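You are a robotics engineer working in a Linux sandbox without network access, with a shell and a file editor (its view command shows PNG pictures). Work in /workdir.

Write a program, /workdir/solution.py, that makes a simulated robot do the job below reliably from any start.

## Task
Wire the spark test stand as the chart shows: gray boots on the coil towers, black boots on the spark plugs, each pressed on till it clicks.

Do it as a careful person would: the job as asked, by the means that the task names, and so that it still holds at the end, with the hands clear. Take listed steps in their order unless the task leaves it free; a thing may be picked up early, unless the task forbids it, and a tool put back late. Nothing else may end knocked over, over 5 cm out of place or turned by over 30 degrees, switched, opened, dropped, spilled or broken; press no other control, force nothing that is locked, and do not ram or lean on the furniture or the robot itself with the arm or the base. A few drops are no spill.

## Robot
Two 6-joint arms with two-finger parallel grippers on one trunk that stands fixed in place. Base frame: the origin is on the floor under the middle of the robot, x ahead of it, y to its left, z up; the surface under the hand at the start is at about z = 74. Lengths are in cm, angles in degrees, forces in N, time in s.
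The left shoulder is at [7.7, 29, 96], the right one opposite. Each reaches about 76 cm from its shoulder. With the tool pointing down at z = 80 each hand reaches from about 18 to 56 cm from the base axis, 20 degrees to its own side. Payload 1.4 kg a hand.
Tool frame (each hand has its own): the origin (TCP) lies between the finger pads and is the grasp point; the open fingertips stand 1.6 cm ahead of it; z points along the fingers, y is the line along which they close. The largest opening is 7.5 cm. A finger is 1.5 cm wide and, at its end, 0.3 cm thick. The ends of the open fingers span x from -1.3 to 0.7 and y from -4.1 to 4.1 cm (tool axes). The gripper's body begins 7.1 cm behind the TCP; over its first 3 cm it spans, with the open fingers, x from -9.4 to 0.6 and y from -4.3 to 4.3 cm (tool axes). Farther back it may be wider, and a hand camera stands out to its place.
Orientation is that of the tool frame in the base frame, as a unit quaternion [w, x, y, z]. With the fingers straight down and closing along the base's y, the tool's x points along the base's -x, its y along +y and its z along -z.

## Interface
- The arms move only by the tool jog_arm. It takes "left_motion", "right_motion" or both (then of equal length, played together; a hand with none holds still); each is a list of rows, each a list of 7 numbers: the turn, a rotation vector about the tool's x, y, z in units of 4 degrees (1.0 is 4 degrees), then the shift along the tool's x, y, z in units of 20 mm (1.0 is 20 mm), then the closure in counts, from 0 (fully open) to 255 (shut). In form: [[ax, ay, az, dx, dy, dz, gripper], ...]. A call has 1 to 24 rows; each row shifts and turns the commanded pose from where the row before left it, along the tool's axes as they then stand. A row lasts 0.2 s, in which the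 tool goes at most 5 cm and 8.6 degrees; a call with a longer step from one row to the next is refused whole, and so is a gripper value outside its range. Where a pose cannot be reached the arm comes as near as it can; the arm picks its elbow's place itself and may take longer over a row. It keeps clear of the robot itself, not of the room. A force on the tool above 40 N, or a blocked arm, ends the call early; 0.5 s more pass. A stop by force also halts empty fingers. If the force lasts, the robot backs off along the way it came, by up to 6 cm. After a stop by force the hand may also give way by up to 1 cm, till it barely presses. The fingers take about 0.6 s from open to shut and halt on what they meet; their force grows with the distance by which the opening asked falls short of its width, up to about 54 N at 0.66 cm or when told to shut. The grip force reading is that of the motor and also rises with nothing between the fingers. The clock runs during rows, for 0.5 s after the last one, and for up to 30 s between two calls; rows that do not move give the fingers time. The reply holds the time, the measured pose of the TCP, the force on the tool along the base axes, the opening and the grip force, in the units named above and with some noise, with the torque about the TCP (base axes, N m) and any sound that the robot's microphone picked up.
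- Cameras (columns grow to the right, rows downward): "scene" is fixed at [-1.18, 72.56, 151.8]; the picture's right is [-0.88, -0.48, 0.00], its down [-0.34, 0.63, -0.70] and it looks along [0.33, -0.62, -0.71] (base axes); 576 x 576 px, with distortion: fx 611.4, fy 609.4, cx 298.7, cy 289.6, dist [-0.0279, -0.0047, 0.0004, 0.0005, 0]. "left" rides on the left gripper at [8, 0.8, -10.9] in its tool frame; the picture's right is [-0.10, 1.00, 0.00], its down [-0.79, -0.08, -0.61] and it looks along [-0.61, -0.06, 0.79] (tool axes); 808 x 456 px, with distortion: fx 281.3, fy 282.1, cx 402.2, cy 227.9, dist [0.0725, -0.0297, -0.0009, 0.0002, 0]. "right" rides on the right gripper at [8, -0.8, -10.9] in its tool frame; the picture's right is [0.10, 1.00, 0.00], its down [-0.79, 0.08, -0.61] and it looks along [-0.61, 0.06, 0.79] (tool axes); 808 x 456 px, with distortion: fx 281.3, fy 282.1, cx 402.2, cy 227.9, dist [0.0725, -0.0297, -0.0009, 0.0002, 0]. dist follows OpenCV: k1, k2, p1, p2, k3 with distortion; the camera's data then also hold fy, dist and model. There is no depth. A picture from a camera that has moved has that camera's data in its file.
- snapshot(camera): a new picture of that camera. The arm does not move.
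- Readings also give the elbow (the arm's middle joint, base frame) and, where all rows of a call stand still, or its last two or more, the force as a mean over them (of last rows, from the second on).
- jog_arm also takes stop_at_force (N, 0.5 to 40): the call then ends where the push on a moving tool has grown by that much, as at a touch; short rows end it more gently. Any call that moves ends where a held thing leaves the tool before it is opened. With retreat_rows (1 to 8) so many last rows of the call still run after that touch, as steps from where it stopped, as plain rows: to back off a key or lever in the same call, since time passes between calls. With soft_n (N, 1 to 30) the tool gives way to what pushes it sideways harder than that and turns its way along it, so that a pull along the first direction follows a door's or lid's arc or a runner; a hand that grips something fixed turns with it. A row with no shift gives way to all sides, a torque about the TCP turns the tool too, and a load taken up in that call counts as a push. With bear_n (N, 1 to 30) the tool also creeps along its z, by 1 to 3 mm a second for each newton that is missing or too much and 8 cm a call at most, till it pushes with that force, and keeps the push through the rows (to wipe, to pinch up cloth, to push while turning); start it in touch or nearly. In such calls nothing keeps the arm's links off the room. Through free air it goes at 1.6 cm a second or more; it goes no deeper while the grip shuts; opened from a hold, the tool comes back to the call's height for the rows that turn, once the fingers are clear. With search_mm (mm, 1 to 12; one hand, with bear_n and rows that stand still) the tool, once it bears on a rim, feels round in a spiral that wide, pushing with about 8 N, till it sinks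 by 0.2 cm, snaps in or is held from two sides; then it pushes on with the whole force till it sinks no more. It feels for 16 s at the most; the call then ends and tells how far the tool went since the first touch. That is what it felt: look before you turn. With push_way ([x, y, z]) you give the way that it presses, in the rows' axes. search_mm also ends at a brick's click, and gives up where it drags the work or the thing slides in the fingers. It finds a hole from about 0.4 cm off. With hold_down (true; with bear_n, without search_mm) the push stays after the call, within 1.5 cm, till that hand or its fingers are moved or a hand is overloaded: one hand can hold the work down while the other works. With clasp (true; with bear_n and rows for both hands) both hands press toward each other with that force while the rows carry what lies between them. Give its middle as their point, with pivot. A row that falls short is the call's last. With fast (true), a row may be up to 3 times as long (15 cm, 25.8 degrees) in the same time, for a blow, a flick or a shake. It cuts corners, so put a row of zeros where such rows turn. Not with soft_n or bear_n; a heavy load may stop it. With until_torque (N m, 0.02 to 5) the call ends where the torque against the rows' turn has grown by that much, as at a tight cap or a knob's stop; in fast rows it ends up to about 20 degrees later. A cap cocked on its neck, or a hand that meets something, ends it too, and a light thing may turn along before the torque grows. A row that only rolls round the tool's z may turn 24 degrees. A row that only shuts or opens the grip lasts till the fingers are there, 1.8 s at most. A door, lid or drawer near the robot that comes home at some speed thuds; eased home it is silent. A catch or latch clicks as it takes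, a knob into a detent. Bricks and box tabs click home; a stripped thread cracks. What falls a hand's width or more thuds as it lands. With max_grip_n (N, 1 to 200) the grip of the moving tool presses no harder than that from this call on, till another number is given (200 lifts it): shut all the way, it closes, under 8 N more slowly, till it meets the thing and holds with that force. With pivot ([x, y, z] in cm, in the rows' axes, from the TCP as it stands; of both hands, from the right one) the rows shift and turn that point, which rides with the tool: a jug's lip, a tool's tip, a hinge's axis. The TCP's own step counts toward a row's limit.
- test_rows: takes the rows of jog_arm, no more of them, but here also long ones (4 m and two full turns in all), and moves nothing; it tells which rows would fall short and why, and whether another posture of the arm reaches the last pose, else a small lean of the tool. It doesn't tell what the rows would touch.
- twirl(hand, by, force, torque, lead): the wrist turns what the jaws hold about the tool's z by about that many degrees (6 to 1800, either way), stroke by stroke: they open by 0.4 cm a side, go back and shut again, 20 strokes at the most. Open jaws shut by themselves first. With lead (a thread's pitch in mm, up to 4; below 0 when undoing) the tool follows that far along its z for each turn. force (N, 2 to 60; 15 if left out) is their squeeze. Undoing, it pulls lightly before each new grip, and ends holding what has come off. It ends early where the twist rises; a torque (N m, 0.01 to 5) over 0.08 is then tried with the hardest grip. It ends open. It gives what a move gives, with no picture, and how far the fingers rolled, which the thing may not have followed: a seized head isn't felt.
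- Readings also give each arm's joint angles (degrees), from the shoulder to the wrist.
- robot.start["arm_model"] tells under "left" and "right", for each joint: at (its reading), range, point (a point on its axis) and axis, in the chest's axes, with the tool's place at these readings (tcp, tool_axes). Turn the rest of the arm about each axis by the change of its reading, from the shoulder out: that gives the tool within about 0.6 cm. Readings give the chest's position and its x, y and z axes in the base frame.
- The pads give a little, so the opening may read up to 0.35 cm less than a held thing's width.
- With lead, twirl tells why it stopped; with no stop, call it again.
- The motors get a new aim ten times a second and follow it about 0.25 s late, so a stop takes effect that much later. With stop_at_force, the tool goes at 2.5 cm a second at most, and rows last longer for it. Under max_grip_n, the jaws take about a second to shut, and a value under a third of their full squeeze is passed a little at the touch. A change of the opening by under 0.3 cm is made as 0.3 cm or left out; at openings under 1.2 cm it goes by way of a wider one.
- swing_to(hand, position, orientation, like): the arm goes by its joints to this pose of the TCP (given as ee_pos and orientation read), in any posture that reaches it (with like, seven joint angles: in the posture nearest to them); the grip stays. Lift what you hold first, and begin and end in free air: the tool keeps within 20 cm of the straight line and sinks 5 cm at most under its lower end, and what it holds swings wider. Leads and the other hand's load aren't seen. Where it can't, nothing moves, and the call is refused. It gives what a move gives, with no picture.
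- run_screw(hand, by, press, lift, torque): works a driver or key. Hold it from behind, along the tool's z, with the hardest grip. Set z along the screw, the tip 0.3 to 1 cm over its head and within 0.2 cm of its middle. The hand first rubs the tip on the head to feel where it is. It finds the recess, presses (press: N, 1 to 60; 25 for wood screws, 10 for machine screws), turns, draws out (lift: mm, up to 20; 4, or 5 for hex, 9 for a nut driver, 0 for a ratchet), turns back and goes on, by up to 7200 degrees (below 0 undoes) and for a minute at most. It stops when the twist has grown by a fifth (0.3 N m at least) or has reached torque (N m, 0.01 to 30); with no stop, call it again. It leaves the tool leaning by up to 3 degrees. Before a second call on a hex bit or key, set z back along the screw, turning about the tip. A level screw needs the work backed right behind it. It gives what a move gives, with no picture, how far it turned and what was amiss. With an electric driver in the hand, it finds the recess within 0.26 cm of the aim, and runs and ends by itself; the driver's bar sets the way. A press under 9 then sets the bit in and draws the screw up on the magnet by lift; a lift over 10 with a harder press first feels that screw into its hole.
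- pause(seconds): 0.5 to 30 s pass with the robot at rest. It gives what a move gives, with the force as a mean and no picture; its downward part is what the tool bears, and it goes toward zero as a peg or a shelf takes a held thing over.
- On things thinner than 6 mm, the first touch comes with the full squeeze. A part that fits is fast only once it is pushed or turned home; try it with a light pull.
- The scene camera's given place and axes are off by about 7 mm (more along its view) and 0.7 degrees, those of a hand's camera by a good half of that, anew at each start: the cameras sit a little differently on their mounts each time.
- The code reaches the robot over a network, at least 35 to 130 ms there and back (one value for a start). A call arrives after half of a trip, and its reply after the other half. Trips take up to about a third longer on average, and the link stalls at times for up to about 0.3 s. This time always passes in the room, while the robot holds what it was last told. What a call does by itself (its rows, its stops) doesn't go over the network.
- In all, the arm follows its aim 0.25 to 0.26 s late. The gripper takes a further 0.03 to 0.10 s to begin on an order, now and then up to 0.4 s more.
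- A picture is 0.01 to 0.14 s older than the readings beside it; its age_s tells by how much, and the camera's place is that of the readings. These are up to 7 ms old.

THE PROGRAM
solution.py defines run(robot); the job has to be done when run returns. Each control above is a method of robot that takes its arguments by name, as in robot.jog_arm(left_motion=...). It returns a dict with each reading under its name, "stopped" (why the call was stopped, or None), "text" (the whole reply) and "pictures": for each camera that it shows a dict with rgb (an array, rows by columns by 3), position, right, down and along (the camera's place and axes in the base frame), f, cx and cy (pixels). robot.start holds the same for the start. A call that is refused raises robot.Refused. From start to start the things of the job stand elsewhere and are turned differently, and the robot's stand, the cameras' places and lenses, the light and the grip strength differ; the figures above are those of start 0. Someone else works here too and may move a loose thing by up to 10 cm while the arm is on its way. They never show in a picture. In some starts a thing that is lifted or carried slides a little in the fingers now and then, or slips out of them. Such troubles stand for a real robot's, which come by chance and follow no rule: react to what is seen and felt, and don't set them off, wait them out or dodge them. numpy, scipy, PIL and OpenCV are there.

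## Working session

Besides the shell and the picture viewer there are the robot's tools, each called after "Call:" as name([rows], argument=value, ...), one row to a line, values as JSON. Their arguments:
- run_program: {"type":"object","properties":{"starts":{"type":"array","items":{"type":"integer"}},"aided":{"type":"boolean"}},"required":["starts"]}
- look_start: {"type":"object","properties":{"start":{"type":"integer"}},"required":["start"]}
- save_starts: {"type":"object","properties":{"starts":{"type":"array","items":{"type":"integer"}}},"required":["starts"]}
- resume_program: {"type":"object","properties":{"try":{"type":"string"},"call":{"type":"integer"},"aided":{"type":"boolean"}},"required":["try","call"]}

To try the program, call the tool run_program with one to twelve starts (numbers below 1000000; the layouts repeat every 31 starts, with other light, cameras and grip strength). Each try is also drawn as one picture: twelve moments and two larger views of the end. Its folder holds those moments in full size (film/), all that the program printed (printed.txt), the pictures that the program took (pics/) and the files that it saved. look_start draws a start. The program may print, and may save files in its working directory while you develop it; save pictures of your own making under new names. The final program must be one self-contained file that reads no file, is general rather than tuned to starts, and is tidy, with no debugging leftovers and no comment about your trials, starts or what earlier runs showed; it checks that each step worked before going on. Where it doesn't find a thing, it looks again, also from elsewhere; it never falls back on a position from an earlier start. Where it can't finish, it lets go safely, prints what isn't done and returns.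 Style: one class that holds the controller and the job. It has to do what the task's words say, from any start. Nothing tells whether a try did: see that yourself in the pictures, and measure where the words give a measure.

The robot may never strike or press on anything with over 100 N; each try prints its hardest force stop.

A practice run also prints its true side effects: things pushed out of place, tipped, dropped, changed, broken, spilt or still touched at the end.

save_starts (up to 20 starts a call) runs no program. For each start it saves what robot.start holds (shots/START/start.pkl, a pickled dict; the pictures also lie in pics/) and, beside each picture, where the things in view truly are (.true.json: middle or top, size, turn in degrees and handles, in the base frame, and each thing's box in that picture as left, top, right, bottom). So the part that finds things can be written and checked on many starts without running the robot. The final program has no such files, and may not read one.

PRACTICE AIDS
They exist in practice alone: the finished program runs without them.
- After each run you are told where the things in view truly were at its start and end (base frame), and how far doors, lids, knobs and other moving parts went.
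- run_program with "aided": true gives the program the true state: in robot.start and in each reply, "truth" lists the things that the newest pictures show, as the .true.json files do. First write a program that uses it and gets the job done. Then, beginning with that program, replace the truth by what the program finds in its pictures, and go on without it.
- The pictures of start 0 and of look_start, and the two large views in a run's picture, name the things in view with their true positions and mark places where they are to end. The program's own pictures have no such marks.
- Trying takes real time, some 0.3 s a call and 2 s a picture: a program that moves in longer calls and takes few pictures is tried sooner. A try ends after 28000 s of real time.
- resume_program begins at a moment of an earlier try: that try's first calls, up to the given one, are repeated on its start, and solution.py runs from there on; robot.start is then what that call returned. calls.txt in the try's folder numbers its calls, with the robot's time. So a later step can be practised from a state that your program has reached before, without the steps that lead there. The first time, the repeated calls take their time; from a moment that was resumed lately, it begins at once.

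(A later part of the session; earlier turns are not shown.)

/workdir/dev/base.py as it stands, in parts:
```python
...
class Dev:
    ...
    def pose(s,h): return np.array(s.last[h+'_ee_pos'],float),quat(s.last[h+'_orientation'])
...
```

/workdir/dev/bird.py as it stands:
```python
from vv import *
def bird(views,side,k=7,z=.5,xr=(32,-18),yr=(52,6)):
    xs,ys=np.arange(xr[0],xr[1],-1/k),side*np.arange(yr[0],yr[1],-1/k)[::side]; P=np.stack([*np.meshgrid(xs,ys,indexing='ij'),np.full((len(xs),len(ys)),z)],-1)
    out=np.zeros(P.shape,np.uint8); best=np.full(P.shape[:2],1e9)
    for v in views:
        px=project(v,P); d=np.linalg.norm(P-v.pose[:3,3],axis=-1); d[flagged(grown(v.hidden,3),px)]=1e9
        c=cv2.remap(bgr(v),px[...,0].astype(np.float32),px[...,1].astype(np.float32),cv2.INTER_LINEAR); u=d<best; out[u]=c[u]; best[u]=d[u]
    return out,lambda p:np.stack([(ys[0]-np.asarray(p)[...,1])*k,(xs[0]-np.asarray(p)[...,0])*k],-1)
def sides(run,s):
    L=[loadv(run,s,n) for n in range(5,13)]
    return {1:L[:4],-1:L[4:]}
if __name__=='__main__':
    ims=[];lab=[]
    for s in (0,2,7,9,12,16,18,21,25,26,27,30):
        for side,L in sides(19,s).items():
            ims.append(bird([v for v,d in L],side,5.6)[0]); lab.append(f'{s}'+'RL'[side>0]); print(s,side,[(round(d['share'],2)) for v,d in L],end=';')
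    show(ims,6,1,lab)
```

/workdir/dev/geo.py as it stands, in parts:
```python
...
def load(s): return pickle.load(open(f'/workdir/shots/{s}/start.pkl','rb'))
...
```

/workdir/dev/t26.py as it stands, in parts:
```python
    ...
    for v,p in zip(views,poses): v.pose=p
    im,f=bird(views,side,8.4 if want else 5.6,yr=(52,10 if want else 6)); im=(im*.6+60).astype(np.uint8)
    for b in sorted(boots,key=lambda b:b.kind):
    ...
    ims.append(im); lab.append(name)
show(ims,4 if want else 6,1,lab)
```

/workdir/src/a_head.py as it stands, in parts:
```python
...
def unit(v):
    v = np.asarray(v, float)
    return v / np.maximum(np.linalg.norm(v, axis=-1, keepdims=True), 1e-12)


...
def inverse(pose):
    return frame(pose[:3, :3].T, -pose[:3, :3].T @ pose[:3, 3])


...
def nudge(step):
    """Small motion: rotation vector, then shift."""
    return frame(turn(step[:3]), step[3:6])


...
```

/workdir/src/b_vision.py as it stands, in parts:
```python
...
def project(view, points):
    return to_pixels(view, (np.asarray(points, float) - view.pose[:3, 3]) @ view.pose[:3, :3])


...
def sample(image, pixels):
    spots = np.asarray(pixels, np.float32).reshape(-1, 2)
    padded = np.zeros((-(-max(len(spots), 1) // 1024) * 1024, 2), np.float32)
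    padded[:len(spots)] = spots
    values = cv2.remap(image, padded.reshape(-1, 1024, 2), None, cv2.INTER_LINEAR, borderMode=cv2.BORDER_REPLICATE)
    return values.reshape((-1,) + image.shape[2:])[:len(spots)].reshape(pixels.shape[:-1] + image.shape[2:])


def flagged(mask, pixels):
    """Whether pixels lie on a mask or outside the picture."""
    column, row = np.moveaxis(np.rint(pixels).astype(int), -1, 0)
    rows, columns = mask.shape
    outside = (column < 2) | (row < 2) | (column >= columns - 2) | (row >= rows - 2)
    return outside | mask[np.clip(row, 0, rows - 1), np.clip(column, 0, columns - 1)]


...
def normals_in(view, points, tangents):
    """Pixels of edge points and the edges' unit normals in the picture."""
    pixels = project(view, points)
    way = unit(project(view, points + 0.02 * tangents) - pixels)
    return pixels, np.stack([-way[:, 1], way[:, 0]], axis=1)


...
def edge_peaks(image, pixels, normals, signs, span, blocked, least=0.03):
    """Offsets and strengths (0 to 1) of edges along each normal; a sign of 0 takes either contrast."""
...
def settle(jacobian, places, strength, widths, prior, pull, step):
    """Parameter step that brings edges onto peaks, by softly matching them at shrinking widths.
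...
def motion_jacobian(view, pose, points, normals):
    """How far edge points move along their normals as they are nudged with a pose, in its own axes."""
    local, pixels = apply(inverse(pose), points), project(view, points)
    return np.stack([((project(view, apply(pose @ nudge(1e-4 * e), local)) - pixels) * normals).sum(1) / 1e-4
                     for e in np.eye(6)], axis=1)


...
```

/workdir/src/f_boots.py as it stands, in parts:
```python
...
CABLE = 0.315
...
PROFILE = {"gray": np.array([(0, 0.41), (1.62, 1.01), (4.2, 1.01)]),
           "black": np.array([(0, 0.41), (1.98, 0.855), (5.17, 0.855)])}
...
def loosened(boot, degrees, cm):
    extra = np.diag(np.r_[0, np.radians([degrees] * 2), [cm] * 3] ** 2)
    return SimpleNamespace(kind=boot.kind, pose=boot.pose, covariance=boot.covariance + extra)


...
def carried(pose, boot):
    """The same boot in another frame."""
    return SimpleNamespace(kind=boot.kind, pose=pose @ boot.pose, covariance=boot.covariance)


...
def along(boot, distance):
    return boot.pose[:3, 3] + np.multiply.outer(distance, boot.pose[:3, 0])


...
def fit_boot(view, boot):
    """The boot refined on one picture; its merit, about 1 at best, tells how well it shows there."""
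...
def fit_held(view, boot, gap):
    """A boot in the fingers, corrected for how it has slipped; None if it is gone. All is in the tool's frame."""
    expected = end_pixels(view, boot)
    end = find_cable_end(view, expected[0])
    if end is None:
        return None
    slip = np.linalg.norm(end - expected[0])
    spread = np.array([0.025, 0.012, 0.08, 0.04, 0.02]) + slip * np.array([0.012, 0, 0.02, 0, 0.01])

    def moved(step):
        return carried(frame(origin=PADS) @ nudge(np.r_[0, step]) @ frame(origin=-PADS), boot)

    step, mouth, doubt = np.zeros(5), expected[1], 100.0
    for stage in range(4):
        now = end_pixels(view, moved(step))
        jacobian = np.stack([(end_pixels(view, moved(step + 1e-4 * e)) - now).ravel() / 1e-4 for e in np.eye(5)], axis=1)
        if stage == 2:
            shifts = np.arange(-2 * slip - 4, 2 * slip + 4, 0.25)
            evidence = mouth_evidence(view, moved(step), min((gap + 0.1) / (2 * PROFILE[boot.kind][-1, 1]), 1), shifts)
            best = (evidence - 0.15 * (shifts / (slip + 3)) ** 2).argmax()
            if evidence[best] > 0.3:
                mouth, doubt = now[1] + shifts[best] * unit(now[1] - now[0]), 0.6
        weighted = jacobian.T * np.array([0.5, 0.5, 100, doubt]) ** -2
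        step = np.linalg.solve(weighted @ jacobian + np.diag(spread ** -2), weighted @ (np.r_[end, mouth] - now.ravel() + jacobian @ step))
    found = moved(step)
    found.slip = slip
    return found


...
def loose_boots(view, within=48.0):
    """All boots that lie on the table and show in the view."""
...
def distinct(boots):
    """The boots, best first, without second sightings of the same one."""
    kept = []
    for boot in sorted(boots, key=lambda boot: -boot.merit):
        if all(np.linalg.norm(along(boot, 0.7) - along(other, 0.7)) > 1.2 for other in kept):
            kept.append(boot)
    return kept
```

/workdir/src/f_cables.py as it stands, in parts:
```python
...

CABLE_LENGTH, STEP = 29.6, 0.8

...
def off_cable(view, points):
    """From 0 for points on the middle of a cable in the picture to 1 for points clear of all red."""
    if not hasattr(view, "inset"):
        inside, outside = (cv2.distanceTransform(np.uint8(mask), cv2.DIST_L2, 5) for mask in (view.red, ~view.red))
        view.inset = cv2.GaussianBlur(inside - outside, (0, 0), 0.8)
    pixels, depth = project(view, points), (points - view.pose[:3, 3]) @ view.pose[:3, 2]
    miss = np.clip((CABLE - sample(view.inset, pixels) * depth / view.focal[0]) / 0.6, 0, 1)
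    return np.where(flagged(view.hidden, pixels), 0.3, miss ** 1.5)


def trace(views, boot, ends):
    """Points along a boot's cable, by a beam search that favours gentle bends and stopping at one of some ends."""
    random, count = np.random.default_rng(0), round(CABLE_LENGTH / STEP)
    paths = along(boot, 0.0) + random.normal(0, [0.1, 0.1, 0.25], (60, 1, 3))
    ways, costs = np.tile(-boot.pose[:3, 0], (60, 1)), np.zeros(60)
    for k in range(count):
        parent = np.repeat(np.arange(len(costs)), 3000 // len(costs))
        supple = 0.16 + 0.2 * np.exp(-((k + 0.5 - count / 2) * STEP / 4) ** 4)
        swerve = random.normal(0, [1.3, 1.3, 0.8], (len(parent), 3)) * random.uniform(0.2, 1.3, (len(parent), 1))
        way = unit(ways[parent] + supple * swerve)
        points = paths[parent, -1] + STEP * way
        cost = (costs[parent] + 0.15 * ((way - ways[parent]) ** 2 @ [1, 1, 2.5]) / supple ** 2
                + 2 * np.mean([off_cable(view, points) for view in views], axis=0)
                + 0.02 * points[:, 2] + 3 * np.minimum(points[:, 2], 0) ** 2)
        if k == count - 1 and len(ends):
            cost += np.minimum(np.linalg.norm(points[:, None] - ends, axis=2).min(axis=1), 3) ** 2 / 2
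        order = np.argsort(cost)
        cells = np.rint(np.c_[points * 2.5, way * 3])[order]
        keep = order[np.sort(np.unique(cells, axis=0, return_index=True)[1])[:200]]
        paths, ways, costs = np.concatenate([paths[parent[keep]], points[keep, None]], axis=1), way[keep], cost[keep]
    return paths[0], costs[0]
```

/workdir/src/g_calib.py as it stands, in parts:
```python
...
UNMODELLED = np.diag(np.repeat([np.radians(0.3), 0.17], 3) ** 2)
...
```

View /workdir/dev/z.png

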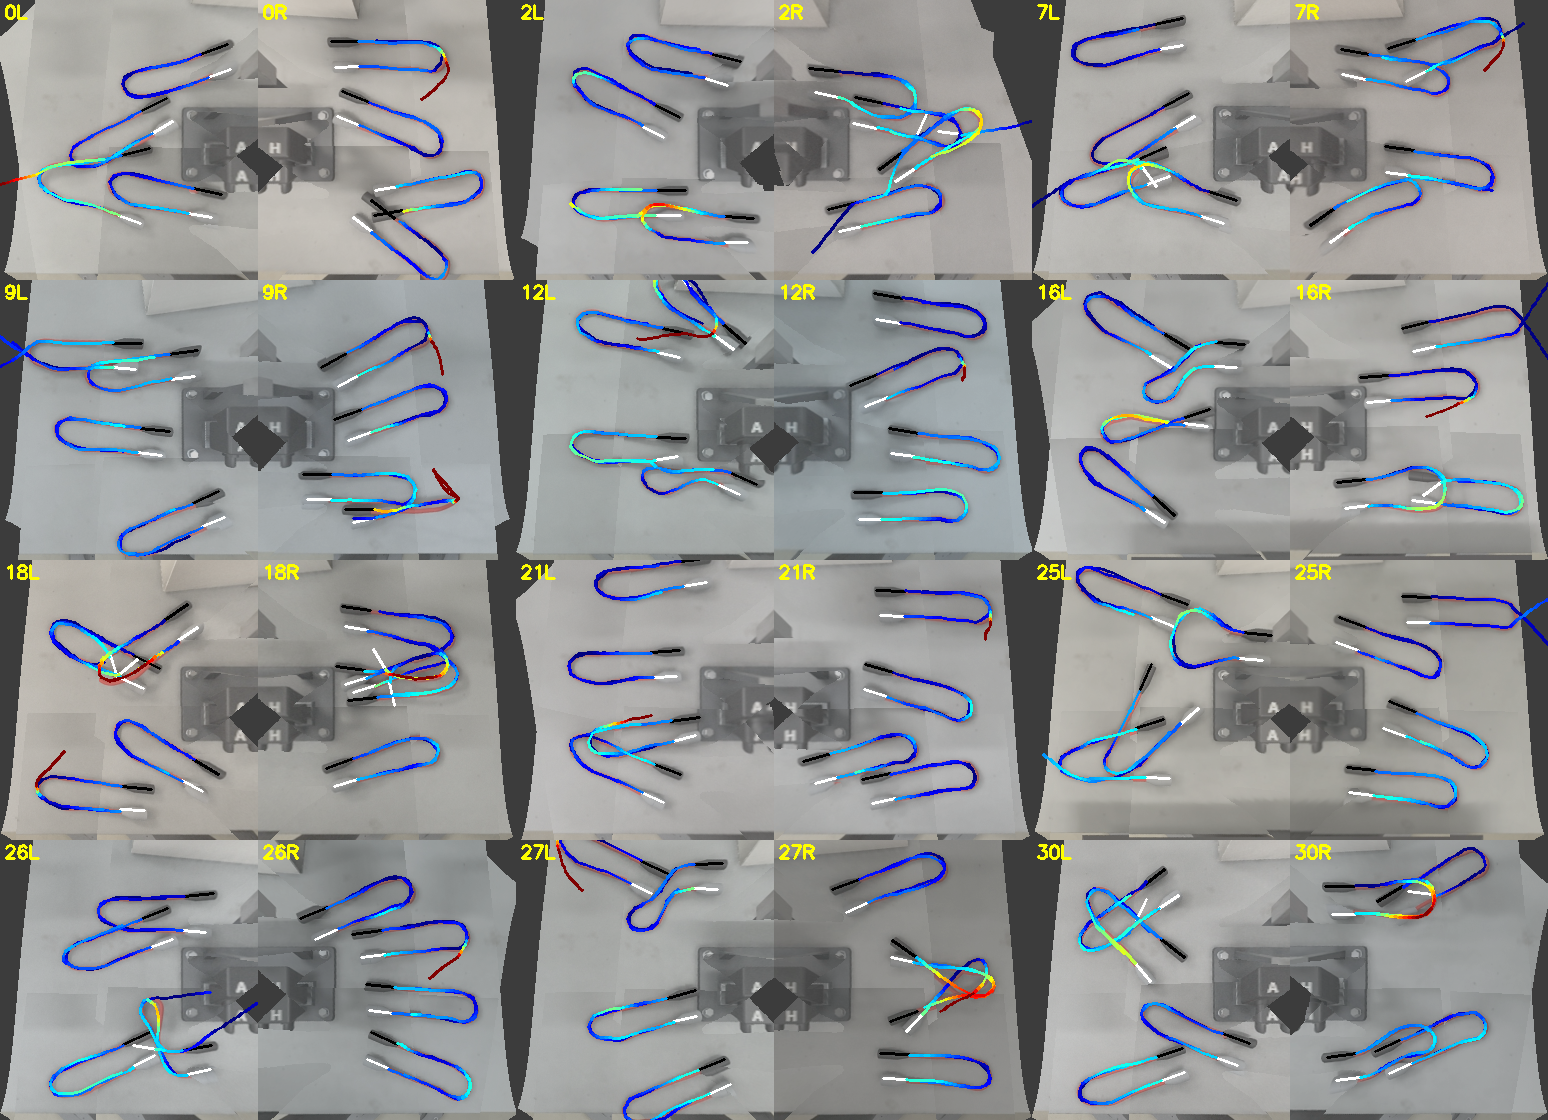

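```bash
cd /workdir; python - <<'E'
p='/workdir/src/f_cables.py'; s=open(p).read()
s=s.replace("return np.where(flagged(view.hidden, pixels), 0.3, miss ** 1.5)","return np.where(flagged(view.hidden, pixels), np.nan, miss ** 1.5)")
a=s.index("        cost = (costs[parent]"); b=s.index("        order = np.argsort(cost)")
s=s[:a]+'''        misses = np.array([off_cable(view, points) for view in views])
        short = np.linalg.norm(points[:, None] - ends, axis=2).min(axis=1, initial=99) - (count - 1 - k) * STEP
        cost = (costs[parent] + 0.15 * ((way - ways[parent]) ** 2 @ [1, 1, 2.5]) / supple ** 2
                + 2 * (np.nansum(misses, axis=0) + 0.3) / (np.isfinite(misses).sum(axis=0) + 0.5)
                + 0.05 * points[:, 2] + 3 * np.minimum(points[:, 2], 0) ** 2 + 0.1 * np.clip(short - 0.7, 0, 3) ** 2)
'''+s[b:]
s=s.replace("    random, count = np.random.default_rng(0), round(CABLE_LENGTH / STEP)\n","    random, count, ends = np.random.default_rng(0), round(CABLE_LENGTH / STEP), np.reshape(ends, (-1, 3))\n")
open(p,'w').write(s)
E
cat > dev/t27.py <<'E'
from bird import *
import multiprocessing as mp
def job(r):
    s,side,boots,poses,x=r; views=[v for v,d in sides(19,s)[side]]
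    for v,p in zip(views,poses): v.pose=p
    for b in boots: b.cable,b.cost=trace(views,b,[along(o,0.0) for o in boots if o.kind!=b.kind])
    return r
if __name__=='__main__':
    with mp.Pool(2) as P: R=P.map(job,pickle.load(open('traces.pkl','rb')))
    pickle.dump(R,open('traces.pkl','wb')); ov=[]
    for s,side,boots,poses,x in R:
        out=[]
        for b in boots:
            O=[o for o in boots if o.kind!=b.kind]; o=min(O,key=lambda o:np.linalg.norm(along(o,0.)-b.cable[-1])); d=np.linalg.norm(along(o,0.)-b.cable[-1]); back=np.linalg.norm(along(b,0.)-o.cable[-1])
            if d<1.5: ov.append((b.cable[-1]-along(o,0.))@o.pose[:3,0])
            if b.merit<.95 or d>1.3 or back>1.3 or along(b,2.)[2]>1.35: out.append(f'{b.kind[0]}({b.pose[0,3]:.0f},{b.pose[1,3]:.0f},{along(b,2.)[2]:.1f}) m{b.merit:.2f} c{b.cost:.0f} d{d:.1f}/{back:.1f}')
        if out: print(s,'RL'[side>0],'; '.join(out))
    print(np.percentile(ov,[10,50,90]))
E
cd dev; python t27.py
```

```text
0 L g(8,25,1.0) m1.04 c14 d3.0/2.6; g(18,15,1.0) m1.04 c15 d3.1/3.0; g(-6,18,1.2) m1.04 c13 d2.7/2.4; g(-6,31,1.2) m1.04 c19 d2.5/2.7; b(12,27,0.8) m1.04 c15 d2.6/3.0; b(22,16,0.7) m0.96 c13 d3.0/3.1; b(-2,17,0.9) m0.91 c12 d2.4/2.7; b(4,30,0.9) m0.68 c19 d2.7/2.5
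0 R b(25,-24,0.5) m1.04 c20 d2.9/2.8; g(10,-24,0.9) m1.04 c18 d2.7/3.1; b(14,-26,0.6) m1.04 c17 d3.1/2.7; g(20,-24,0.8) m1.03 c19 d2.8/2.9; g(-1,-31,1.0) m1.02 c22 d3.2/3.1; b(-6,-32,1.9) m0.87 c22 d3.1/3.2; b(-7,-31,0.8) m0.58 c13 d1.1/1.3
2 L b(-2,27,0.9) m1.04 c19 d2.8/2.6; b(13,27,0.7) m1.04 c18 d2.7/2.4; g(-11,15,1.0) m1.02 c16 d3.4/2.9; g(9,29,1.1) m1.02 c19 d2.4/2.7; g(18,18,0.6) m1.01 c16 d2.6/2.6; b(-7,15,0.9) m1.01 c13 d2.9/3.4; g(-6,27,1.2) m0.98 c18 d2.6/2.8; b(22,17,0.4) m0.98 c16 d2.6/2.6
2 R b(5,-29,0.8) m1.04 c17 d3.0/2.8; g(9,-24,1.2) m1.03 c16 d2.7/9.7; g(2,-31,1.2) m1.02 c21 d2.8/3.0; b(14,-26,0.3) m1.02 c17 d2.8/8.8; g(-8,-22,1.1) m1.01 c14 d3.0/2.8; b(-4,-21,0.7) m0.97 c15 d2.8/3.0; b(19,-18,0.1) m0.96 c11 d2.7/3.0; g(15,-18,1.0) m0.82 c13 d3.0/2.7; g(8,-40,1.2) m0.49 c26 d4.2/13.0; g(8,-32,1.0) m0.42 c56 d12.2/17.2
7 L g(9,27,0.7) m1.04 c30 d20.8/13.0; g(-7,22,0.9) m1.04 c14 d3.0/3.4; b(13,29,0.5) m1.04 c13 d3.7/16.5; g(23,29,0.7) m1.04 c23 d3.1/3.4; b(28,30,0.4) m1.04 c25 d3.4/3.1; g(-1,31,0.9) m1.03 c22 d3.2/2.9; b(-2,20,0.5) m0.99 c14 d3.4/3.0; b(4,33,0.9) m0.72 c21 d2.9/3.2; g(2,32,0.8) m0.68 c32 d6.3/4.2
7 R b(25,-29,0.9) m1.02 c17 d2.5/2.5; b(5,-28,0.9) m1.01 c19 d2.9/2.8; b(22,-20,0.9) m0.97 c19 d2.4/2.5; g(18,-20,1.2) m0.97 c11 d2.5/2.4; g(1,-27,1.0) m0.96 c20 d2.8/2.9; g(19,-31,1.2) m0.95 c17 d2.5/2.5; g(-9,-17,1.4) m0.91 c16 d2.6/2.4; b(-5,-14,1.0) m0.87 c16 d2.4/2.6
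9 L b(6,27,0.9) m1.04 c18 d2.9/2.5; g(14,21,1.2) m1.04 c15 d2.7/28.1; g(-12,16,1.0) m1.04 c16 d2.5/2.5; b(19,22,0.7) m1.04 c27 d17.4/12.9; b(21,32,0.8) m1.04 c18 d2.4/2.8; g(1,27,1.1) m1.03 c17 d2.5/2.9; b(-8,18,0.8) m0.96 c16 d2.5/2.5; g(16,32,1.2) m0.85 c20 d2.8/2.4
9 R g(15,-24,1.1) m1.04 c15 d2.0/2.3; b(19,-22,0.6) m1.04 c15 d2.3/2.0; g(-7,-19,1.2) m1.04 c16 d3.3/3.2; b(-3,-19,1.0) m1.04 c12 d3.2/3.3; b(9,-25,0.8) m1.04 c18 d2.6/2.5; g(5,-26,1.2) m1.04 c18 d2.5/2.6; b(-9,-27,1.6) m1.03 c24 d2.8/2.1; g(-10,-27,1.2) m0.72 c22 d2.1/2.8
12 L b(4,27,0.9) m1.04 c17 d2.5/2.6; g(22,17,1.1) m1.04 c25 d3.3/2.7; b(23,26,0.7) m1.04 c18 d2.5/2.8; g(-5,16,1.3) m1.04 c22 d2.6/2.4; g(19,27,1.1) m1.04 c21 d2.8/2.5; b(-2,14,0.8) m1.02 c20 d2.4/2.6; b(24,15,0.6) m1.00 c21 d2.7/3.3; g(30,21,0.3) m0.74 c61 d9.2/34.1; g(-0,27,1.2) m0.69 c20 d2.6/2.5
12 R b(-6,-26,0.9) m1.04 c21 d3.0/2.4; g(0,-31,1.2) m1.04 c21 d2.8/2.9; b(15,-25,0.6) m1.04 c19 d2.8/2.9; b(29,-29,0.3) m1.04 c26 d3.6/3.2; b(5,-32,0.9) m1.04 c21 d2.9/2.8; g(24,-29,0.7) m1.04 c24 d3.2/3.6; g(11,-26,1.0) m1.03 c19 d2.9/2.8; g(-11,-25,1.2) m1.01 c18 d2.4/3.0
16 L g(19,31,1.1) m1.04 c17 d2.4/2.8; b(22,29,0.8) m1.04 c19 d2.8/2.4; g(-9,32,1.1) m1.04 c18 d2.5/2.5; b(-7,30,0.9) m1.03 c17 d2.5/2.5; b(21,19,0.8) m1.00 c16 d2.8/3.0; g(17,20,0.9) m0.98 c14 d3.0/2.8; g(6,25,1.0) m0.92 c18 d2.5/2.3; b(7,25,0.8) m0.84 c18 d2.3/2.5
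16 R g(11,-24,0.8) m1.04 c19 d4.1/4.5; b(15,-24,0.1) m1.04 c22 d4.5/4.1; b(25,-31,0.3) m1.04 c34 d18.3/4.1; b(-4,-20,0.6) m1.04 c15 d3.4/3.1; g(-8,-20,1.1) m1.03 c20 d3.1/3.4; g(20,-32,0.6) m1.02 c31 d4.1/18.3; g(-8,-32,0.8) m0.87 c36 d16.5/8.5; g(-4,-33,1.0) m0.61 c38 d16.0/10.7
18 L g(-13,30,1.0) m1.04 c22 d3.0/3.1; b(-8,30,0.6) m1.04 c19 d3.1/3.0; g(-7,19,0.8) m1.04 c15 d2.8/3.0; b(21,23,0.4) m1.02 c30 d15.2/9.2; b(-4,17,0.7) m1.02 c16 d3.0/2.8; g(18,20,0.6) m1.01 c15 d3.6/23.5; g(11,30,0.8) m0.93 c21 d2.9/3.3; b(15,28,0.5) m0.83 c13 d2.6/2.2; g(11,31,1.0) m0.63 c21 d2.2/2.6; g(15,32,0.9) m0.41 c22 d4.5/2.6
18 R b(23,-26,0.3) m1.04 c10 d1.0/15.4; b(-3,-23,0.8) m1.04 c19 d2.8/2.8; g(10,-27,1.6) m1.04 c18 d2.8/9.3; g(-7,-24,1.0) m1.03 c15 d2.8/2.8; b(7,-27,0.6) m1.01 c13 d1.3/15.3; g(19,-26,0.7) m1.00 c13 d2.4/9.2; b(12,-25,0.6) m0.96 c14 d2.7/3.3; g(11,-26,0.8) m0.92 c15 d2.8/4.2; g(12,-29,1.0) m0.50 c16 d1.2/2.0; g(10,-30,1.0) m0.50 c17 d1.9/2.7
21 L b(15,28,0.4) m1.04 c17 d2.2/2.5; g(27,22,0.9) m1.04 c18 d2.5/2.7; b(-4,27,0.8) m1.03 c21 d3.1/3.0; g(-0,24,0.9) m1.02 c15 d2.7/2.8; g(11,28,1.0) m1.01 c18 d2.5/2.2; b(32,23,0.5) m1.00 c17 d2.7/2.5; g(-9,30,1.0) m0.99 c21 d3.0/3.1; b(3,24,0.7) m0.97 c14 d2.8/2.7
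21 R b(12,-27,0.6) m1.04 c21 d3.0/2.7; b(-6,-27,0.8) m1.04 c20 d3.0/2.6; b(26,-30,0.3) m1.04 c25 d3.5/3.1; g(8,-26,0.9) m1.04 c20 d2.7/3.0; g(-11,-28,1.1) m1.02 c20 d2.6/3.0; g(-7,-17,1.0) m1.02 c13 d3.1/3.1; g(22,-29,0.8) m0.99 c23 d3.1/3.5; b(-3,-16,0.8) m0.92 c13 d3.1/3.1
25 L g(-7,32,1.1) m1.04 c19 d2.6/2.6; b(9,33,0.8) m1.04 c14 d3.0/3.4; g(22,31,0.9) m1.04 c19 d2.6/2.9; b(2,33,1.0) m1.04 c19 d2.6/2.6; b(26,29,0.6) m1.03 c22 d2.9/2.6; g(14,15,0.8) m1.02 c17 d3.1/2.7; g(3,26,1.0) m0.99 c12 d3.4/3.0; b(19,14,0.4) m0.92 c18 d2.7/3.1
25 R b(5,-29,0.7) m1.04 c22 d2.9/2.6; g(16,-18,0.7) m1.03 c14 d2.7/3.1; b(25,-31,0.2) m1.03 c25 d3.1/2.8; g(21,-31,0.6) m1.03 c22 d2.8/3.1; b(20,-20,0.2) m1.02 c15 d3.1/2.7; b(-6,-21,0.8) m1.01 c16 d2.5/2.6; g(-10,-21,1.2) m0.99 c16 d2.6/2.5; g(1,-27,1.3) m0.90 c19 d2.6/2.9
26 L g(-8,28,1.2) m1.04 c18 d2.7/2.3; b(-4,30,0.8) m1.04 c16 d2.3/2.7; g(13,25,1.0) m1.04 c17 d2.6/2.6; b(-6,19,0.8) m1.04 c17 d3.1/16.1; b(22,19,0.4) m1.04 c11 d2.4/2.8; b(18,27,0.7) m1.04 c18 d2.6/2.6; g(16,19,0.9) m1.04 c12 d2.8/2.4; g(-10,18,1.1) m0.89 c35 d6.5/11.7; g(-5,24,1.1) m0.50 c61 d23.9/4.9
26 R g(-9,-29,0.8) m1.04 c18 d2.5/2.8; b(-4,-31,0.9) m1.04 c21 d2.8/2.5; g(1,-30,0.8) m1.04 c22 d3.0/3.0; b(6,-31,0.8) m1.04 c23 d3.0/3.0; g(11,-29,1.2) m1.04 c21 d2.9/3.0; g(16,-20,0.7) m1.04 c16 d3.3/3.7; b(16,-28,0.5) m1.04 c21 d3.0/2.9; b(20,-18,0.4) m0.90 c18 d3.7/3.3
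27 L g(-0,24,1.1) m1.04 c16 d2.2/2.2; b(4,25,0.8) m1.04 c14 d2.2/2.2; b(28,30,0.6) m1.04 c23 d3.1/2.8; g(24,32,0.7) m1.04 c22 d2.8/3.1; g(23,20,1.0) m1.04 c14 d2.7/2.6; b(28,20,0.5) m1.04 c16 d2.6/2.7; g(-13,18,0.9) m1.03 c18 d2.8/2.7; b(-9,20,1.0) m0.98 c17 d2.7/2.8
27 R g(-11,-30,1.1) m1.04 c18 d2.4/2.3; b(-6,-30,0.9) m1.04 c16 d2.3/2.4; g(21,-23,1.0) m1.04 c17 d2.5/3.0; b(25,-21,0.5) m1.04 c20 d3.0/2.5; b(11,-31,1.0) m0.90 c17 d1.1/9.0; g(1,-33,1.1) m0.87 c20 d2.6/9.9; g(10,-31,0.8) m0.87 c16 d1.2/0.9
30 L g(-11,29,1.1) m1.04 c17 d2.4/2.7; b(-7,30,0.9) m1.04 c19 d2.7/2.4; b(14,29,0.7) m1.04 c14 d2.2/2.9; g(10,34,1.3) m1.04 c15 d2.9/2.2; g(20,29,1.0) m1.04 c17 d2.2/2.1; g(-7,19,0.9) m1.04 c14 d2.5/2.8; b(24,32,0.8) m0.97 c13 d2.1/2.2; g(18,33,1.1) m0.58 c16 d1.5/2.6; b(-3,18,0.9) m0.46 c12 d2.8/2.5
30 R b(-4,-26,0.8) m1.04 c21 d2.9/2.9; b(24,-18,0.1) m1.04 c15 d2.8/3.1; g(-8,-28,0.8) m1.04 c19 d2.9/2.9; b(-6,-18,0.6) m1.00 c20 d3.9/3.0; g(-10,-19,1.2) m0.99 c13 d3.0/3.9; b(24,-26,0.1) m0.91 c14 d1.2/0.3; g(19,-18,0.9) m0.44 c13 d3.1/2.8; g(22,-31,1.1) m0.40 c14 d0.3/1.2
[-1.23 -0.86 -0.06]
```

```bash
cd /workdir; sed -i 's/CABLE_LENGTH, STEP = 29.6, 0.8/CABLE_LENGTH, STEP = 32.0, 0.8/' src/f_cables.py; cd dev; sed -i 's/b.merit<.95 or d>1.3 or back>1.3 or along(b,2.)\[2\]>1.35/b.merit<.75 or d>1.8 or back>1.8 or along(b,2.)[2]>1.45/' t27.py; python t27.py; python t26.py 0L,0R,2R,7L,9L,9R,12L,16R,18L,18R,21L,25L,26L,27R,30L,30R
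```

```text
0 L b(4,30,0.9) m0.68 c13 d0.8/0.8
0 R b(-6,-32,1.9) m0.87 c13 d0.9/1.0; b(-7,-31,0.8) m0.58 c14 d0.8/0.8
2 R g(8,-40,1.2) m0.49 c31 d5.9/22.0; g(8,-32,1.0) m0.42 c62 d14.3/18.2
7 L g(9,27,0.7) m1.04 c35 d23.1/11.5; g(-7,22,0.9) m1.04 c12 d1.1/24.4; b(13,29,0.5) m1.04 c11 d0.8/31.9; b(-2,20,0.5) m0.99 c25 d15.1/14.8; b(4,33,0.9) m0.72 c14 d0.8/1.2; g(2,32,0.8) m0.68 c29 d4.7/3.2
9 R g(-7,-19,1.2) m1.04 c38 d19.2/8.6; b(-3,-19,1.0) m1.04 c10 d1.1/25.5; b(-9,-27,1.6) m1.03 c20 d1.3/0.5; g(-10,-27,1.2) m0.72 c18 d0.5/1.3
12 L g(30,21,0.3) m0.74 c67 d13.2/35.1; g(-0,27,1.2) m0.69 c13 d0.6/0.6
16 R g(11,-24,0.8) m1.04 c12 d1.3/2.0; b(15,-24,0.1) m1.04 c14 d2.0/1.3; b(25,-31,0.3) m1.04 c17 d1.9/1.7; g(20,-32,0.6) m1.02 c16 d1.7/1.9; g(-8,-32,0.8) m0.87 c37 d13.7/11.0; g(-4,-33,1.0) m0.61 c39 d13.9/12.9
18 L g(11,31,1.0) m0.63 c16 d0.7/0.8; g(15,32,0.9) m0.41 c22 d3.9/3.6
18 R b(23,-26,0.3) m1.04 c11 d1.8/15.6; g(10,-27,1.6) m1.04 c13 d0.7/0.2; g(11,-26,0.8) m0.92 c14 d1.9/1.9; g(12,-29,1.0) m0.50 c18 d0.3/3.2; g(10,-30,1.0) m0.50 c15 d0.5/2.8
26 L b(-6,19,0.8) m1.04 c19 d1.5/4.0; g(-10,18,1.1) m0.89 c20 d4.0/1.5; g(-5,24,1.1) m0.50 c66 d26.3/6.9
30 L g(18,33,1.1) m0.58 c23 d3.4/4.1; b(-3,18,0.9) m0.46 c10 d0.3/0.8
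30 R b(24,-26,0.1) m0.91 c13 d2.5/2.4; g(19,-18,0.9) m0.44 c12 d0.1/1.2; g(22,-31,1.1) m0.40 c18 d2.4/2.5
[-1.02 -0.61 -0.22]
```

View /workdir/dev/z.png

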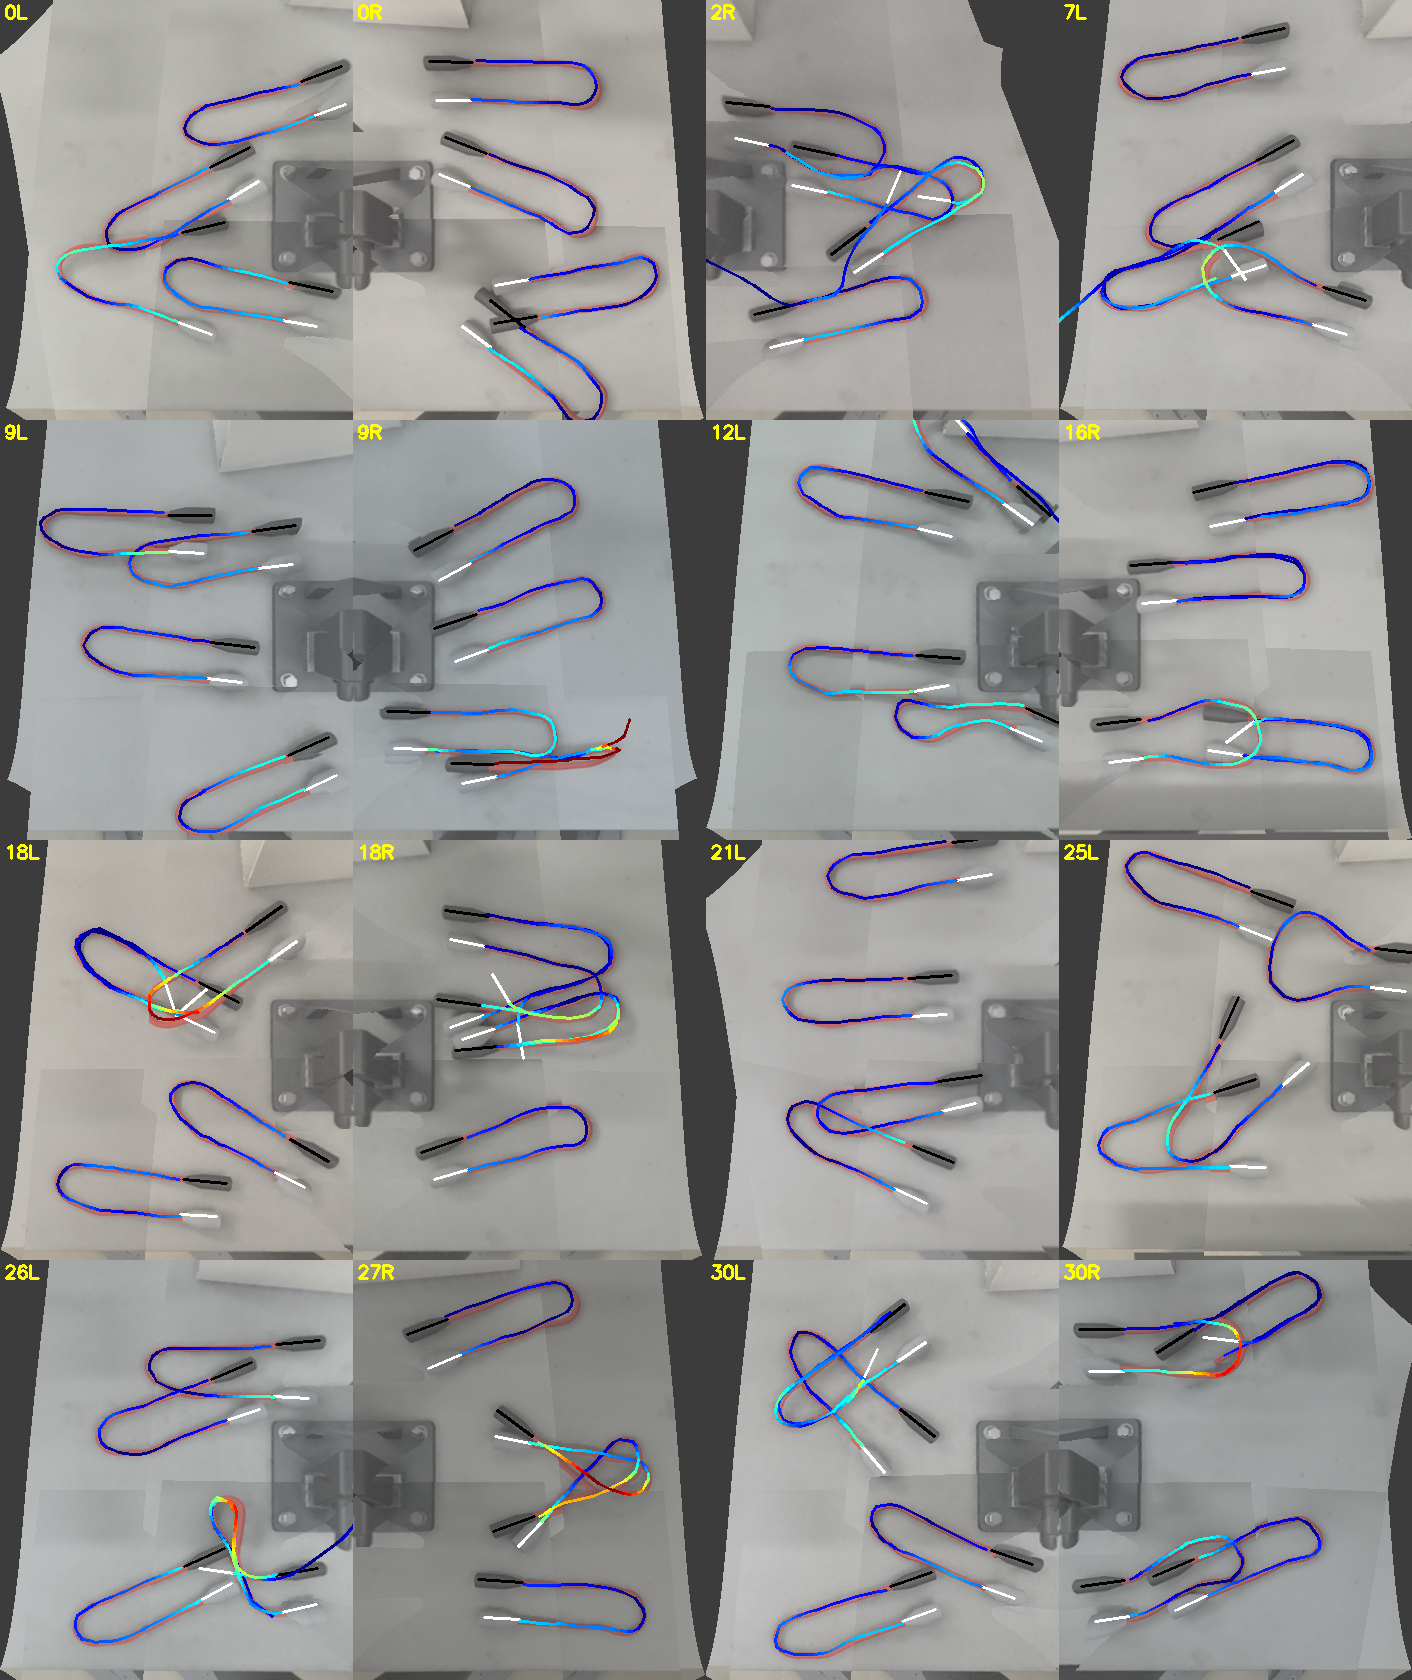

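```bash
cd /workdir; cat > src/f_cables.py <<'E'


# ------------------------------------------------------------------ cables

STEP, NODES = 0.8, 41
LYING = np.interp(np.arange(NODES), [0, 12, 28, 40], [0.95, 0.35, 0.35, 0.95])  # heights along a lead that lies flat


def triangulated(boot, views):
    """A boot from one view, placed along its line of sight by the others."""
    sight = np.r_[0, 0, 0, unit(boot.eye - along(boot, 0.0)) @ boot.pose[:3, :3]]
    found, merits = copy(boot), [boot.merit]
    found.covariance = boot.covariance + 0.8 * np.outer(sight, sight)
    for view in views:
        if np.linalg.norm(view.pose[:3, 3] - boot.eye) > 4 and not flagged(view.hidden, project(view, along(found, 0.0))):
            again = fit_boot(view, loosened(found, 2, 0.15))
            merits.append(again.merit)
            if again.merit > 0.6:
                found = again
    found.merit = np.mean(sorted(merits)[-2:])
    return found


def off_cable(view, points):
    """From 0 for points on the middle of a cable in the picture to 1 for points clear of all red; NaN if unseen."""
    if not hasattr(view, "inset"):
        inside, outside = (cv2.distanceTransform(np.uint8(mask), cv2.DIST_L2, 5) for mask in (view.red, ~view.red))
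        view.inset = cv2.GaussianBlur(inside - outside, (0, 0), 0.8)
    pixels, depth = project(view, points), (points - view.pose[:3, 3]) @ view.pose[:3, 2]
    miss = np.clip((CABLE - sample(view.inset, pixels) * depth / view.focal[0]) / 0.6, 0, 1)
    return np.where(flagged(view.hidden, pixels), np.nan, miss ** 1.5)


def trace(views, boot, others):
    """Points along a boot's cable and their misfit, by a beam search for a gently bent way to another boot."""
    random = np.random.default_rng(0)
    ends = np.array([along(other, 0.0) for other in others if other.kind != boot.kind] + [99 * Z])
    paths = along(boot, 0.0) + random.normal(0, [0.1, 0.1, 0.25], (60, 1, 3))
    ways, costs = np.tile(-boot.pose[:3, 0], (60, 1)), np.zeros(60)
    for node in range(1, NODES):
        parent = np.repeat(np.arange(len(costs)), 5000 // len(costs))
        supple = 0.16 + 0.24 * np.exp(-((node - NODES / 2) / 5) ** 4)
        swerve = random.normal(0, [1.3, 1.3, 0.8], (len(parent), 3)) * random.uniform(0.1, 1.3, (len(parent), 1))
        way = unit(ways[parent] + supple * swerve)
        points = paths[parent, -1] + STEP * way
        misses = np.array([off_cable(view, points) for view in views])
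        short = np.linalg.norm(points[:, None] - ends, axis=2).min(axis=1) - (NODES - node) * STEP
        cost = (costs[parent] + 0.12 * ((way - ways[parent]) ** 2 @ [1, 1, 2.5]) / supple ** 2
                + 2 * (np.nansum(misses, axis=0) + 0.3) / (np.isfinite(misses).sum(axis=0) + 0.5)
                + 0.03 * np.abs(points[:, 2] - LYING[node]) + 0.1 * np.clip(short, 0, 3) ** 2)
        order = np.argsort(cost)[:2500]
        cells = np.rint(np.c_[points * 2, way * 2.5])[order] @ 601.0 ** np.arange(6)[::-1]
        keep = order[np.sort(np.unique(cells, return_index=True)[1])[:250]]
        paths, ways, costs = np.concatenate([paths[parent[keep]], points[keep, None]], axis=1), way[keep], cost[keep]
    return paths[0], costs[0]


def align(view, cables):
    """Nudge a view so that it shows the flat parts of traced cables where they are."""
    flat = cables[..., 2] < LYING + 0.55
    points = np.dstack([cables[..., :2], np.broadcast_to(LYING, flat.shape)])[flat]
    pixels, normals = normals_in(view, points, np.gradient(cables, axis=1)[flat])
    radius = CABLE * view.focal[0] / ((points - view.pose[:3, 3]) @ view.pose[:3, 2:3])
    sides = [edge_peaks(view.tint, pixels - sign * radius * normals, normals, np.full(len(points), sign), 6, view.hidden, 0.08)
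             for sign in (1, -1)]
    jacobian = np.tile(-motion_jacobian(view, view.pose, points, normals), (2, 1))
    view.pose = view.pose @ nudge(settle(jacobian, *map(np.vstack, zip(*sides)), (3, 2, 1.5, 1.2),
                                         np.linalg.inv(UNMODELLED), np.zeros(6), np.zeros(6))[0])
E
cat > dev/t25.py <<'E'
from bird import *
import multiprocessing as mp, os
def job(a):
    s,side=a; L=sides(19,s)[side]; views=[v for v,d in L]; t=time.time()
    for v,d in L[2:]: v.pose=d['expected']
    f=f'/tmp/raw{s}_{side}.pkl'
    if not os.path.exists(f): pickle.dump([[carried(inverse(v.pose),b).__dict__|dict(merit=b.merit) for b in loose_boots(v,42)] for v in views],open(f,'wb'))
    raw=pickle.load(open(f,'rb'))
    def found():
        out=[]
        for v,B in zip(views,raw):
            for b in B: c=carried(v.pose,SimpleNamespace(**b)); c.merit=b['merit']; c.eye=v.pose[:3,3]; out.append(c)
        return distinct([triangulated(b,views) for b in distinct(out)])
    for it in range(2):
        boots=found()
        for b in boots: b.cable,b.cost=trace(views,b,boots)
        if it==0:
            for v in views: align(v,np.array([b.cable for b in boots if b.cost<30]))
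    return s,side,boots,[v.pose for v in views],time.time()-t
def report(R):
    for s,side,boots,poses,x in R:
        out=[]
        for b in boots:
            O=[o for o in boots if o.kind!=b.kind]; o=min(O,key=lambda o:np.linalg.norm(along(o,0.)-b.cable[-1])); d=np.linalg.norm(along(o,0.)-b.cable[-1]); back=np.linalg.norm(along(b,0.)-o.cable[-1])
            if b.merit<.75 or d>1.8 or back>1.8 or along(b,2.)[2]>1.35: out.append(f'{b.kind[0]}({b.pose[0,3]:.0f},{b.pose[1,3]:.0f},{along(b,2.)[2]:.1f}) m{b.merit:.2f} c{b.cost:.0f} d{d:.1f}/{back:.1f}')
        if out: print(s,'RL'[side>0],'; '.join(out))
    for k in PROFILE: print(k,np.percentile([along(b,2.)[2] for r in R for b in r[2] if b.kind==k],[2,10,50,90,98]))
    print(np.percentile([b.cost for r in R for b in r[2]],[10,50,90]),np.mean([r[4] for r in R]))
if __name__=='__main__':
    with mp.Pool(2) as P: R=P.map(job,[(s,side) for s in (0,2,7,9,12,16,18,21,25,26,27,30) for side in (1,-1)])
    pickle.dump(R,open('traces.pkl','wb')); report(R)
E
cd dev; time python t25.py; sed -i 's/8.4 if want/7 if want/; s/4 if want else 6/5 if want else 6/' t26.py; python t26.py 0L,0R,2R,7L,7R,9R,16R,18L,18R,21L,25L,26L,27R,30L,30R
```

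```text
0 L g(-7,31,1.0) m1.01 c32 d8.8/15.3; g(4,30,1.1) m0.69 c32 d14.6/15.3; g(3,33,1.0) m0.26 c38 d12.8/16.7
0 R b(-6,-32,2.0) m0.87 c12 d1.3/1.0; b(-7,-31,0.9) m0.61 c11 d0.6/0.5
7 R b(25,-29,0.7) m1.01 c11 d0.6/13.8; g(20,-33,1.3) m0.65 c14 d0.2/1.5; g(19,-31,1.4) m0.54 c40 d13.8/0.6; g(21,-31,1.4) m0.51 c38 d4.3/11.0
9 R b(-9,-27,1.4) m1.04 c14 d0.6/0.7; g(-10,-27,1.1) m0.72 c14 d0.7/0.6
12 L g(31,21,0.6) m0.77 c66 d11.5/35.2; g(-0,27,1.1) m0.72 c11 d0.7/0.8
16 R g(-8,-32,0.9) m0.87 c36 d13.9/11.7; g(-4,-34,1.0) m0.61 c36 d13.0/13.7
18 L b(15,28,0.7) m0.83 c11 d0.9/16.2; g(11,31,1.2) m0.60 c39 d16.2/0.9; g(15,32,1.3) m0.24 c22 d3.9/3.8
18 R b(23,-26,0.7) m1.04 c10 d1.6/1.9; g(10,-27,1.7) m1.04 c11 d0.6/1.0; g(11,-26,0.9) m0.92 c12 d1.9/1.6; g(10,-30,0.9) m0.53 c14 d0.1/2.8
26 L b(-6,19,0.8) m1.04 c16 d1.2/4.3; g(-10,18,1.0) m0.93 c16 d4.3/1.2; g(-5,24,1.1) m0.51 c63 d24.4/6.5
30 R b(24,-26,0.4) m0.90 c11 d2.4/2.3; g(22,-31,1.3) m0.47 c14 d2.3/2.4; g(19,-18,1.0) m0.43 c10 d0.3/0.8
gray [0.82 0.91 1.08 1.26 1.37]
black [0.49 0.63 0.81 0.95 1.18]
[ 9.02 10.7  13.68] 12.127638836701712
real	2m29.193s
user	4m51.434s
sys	0m0.391s
```

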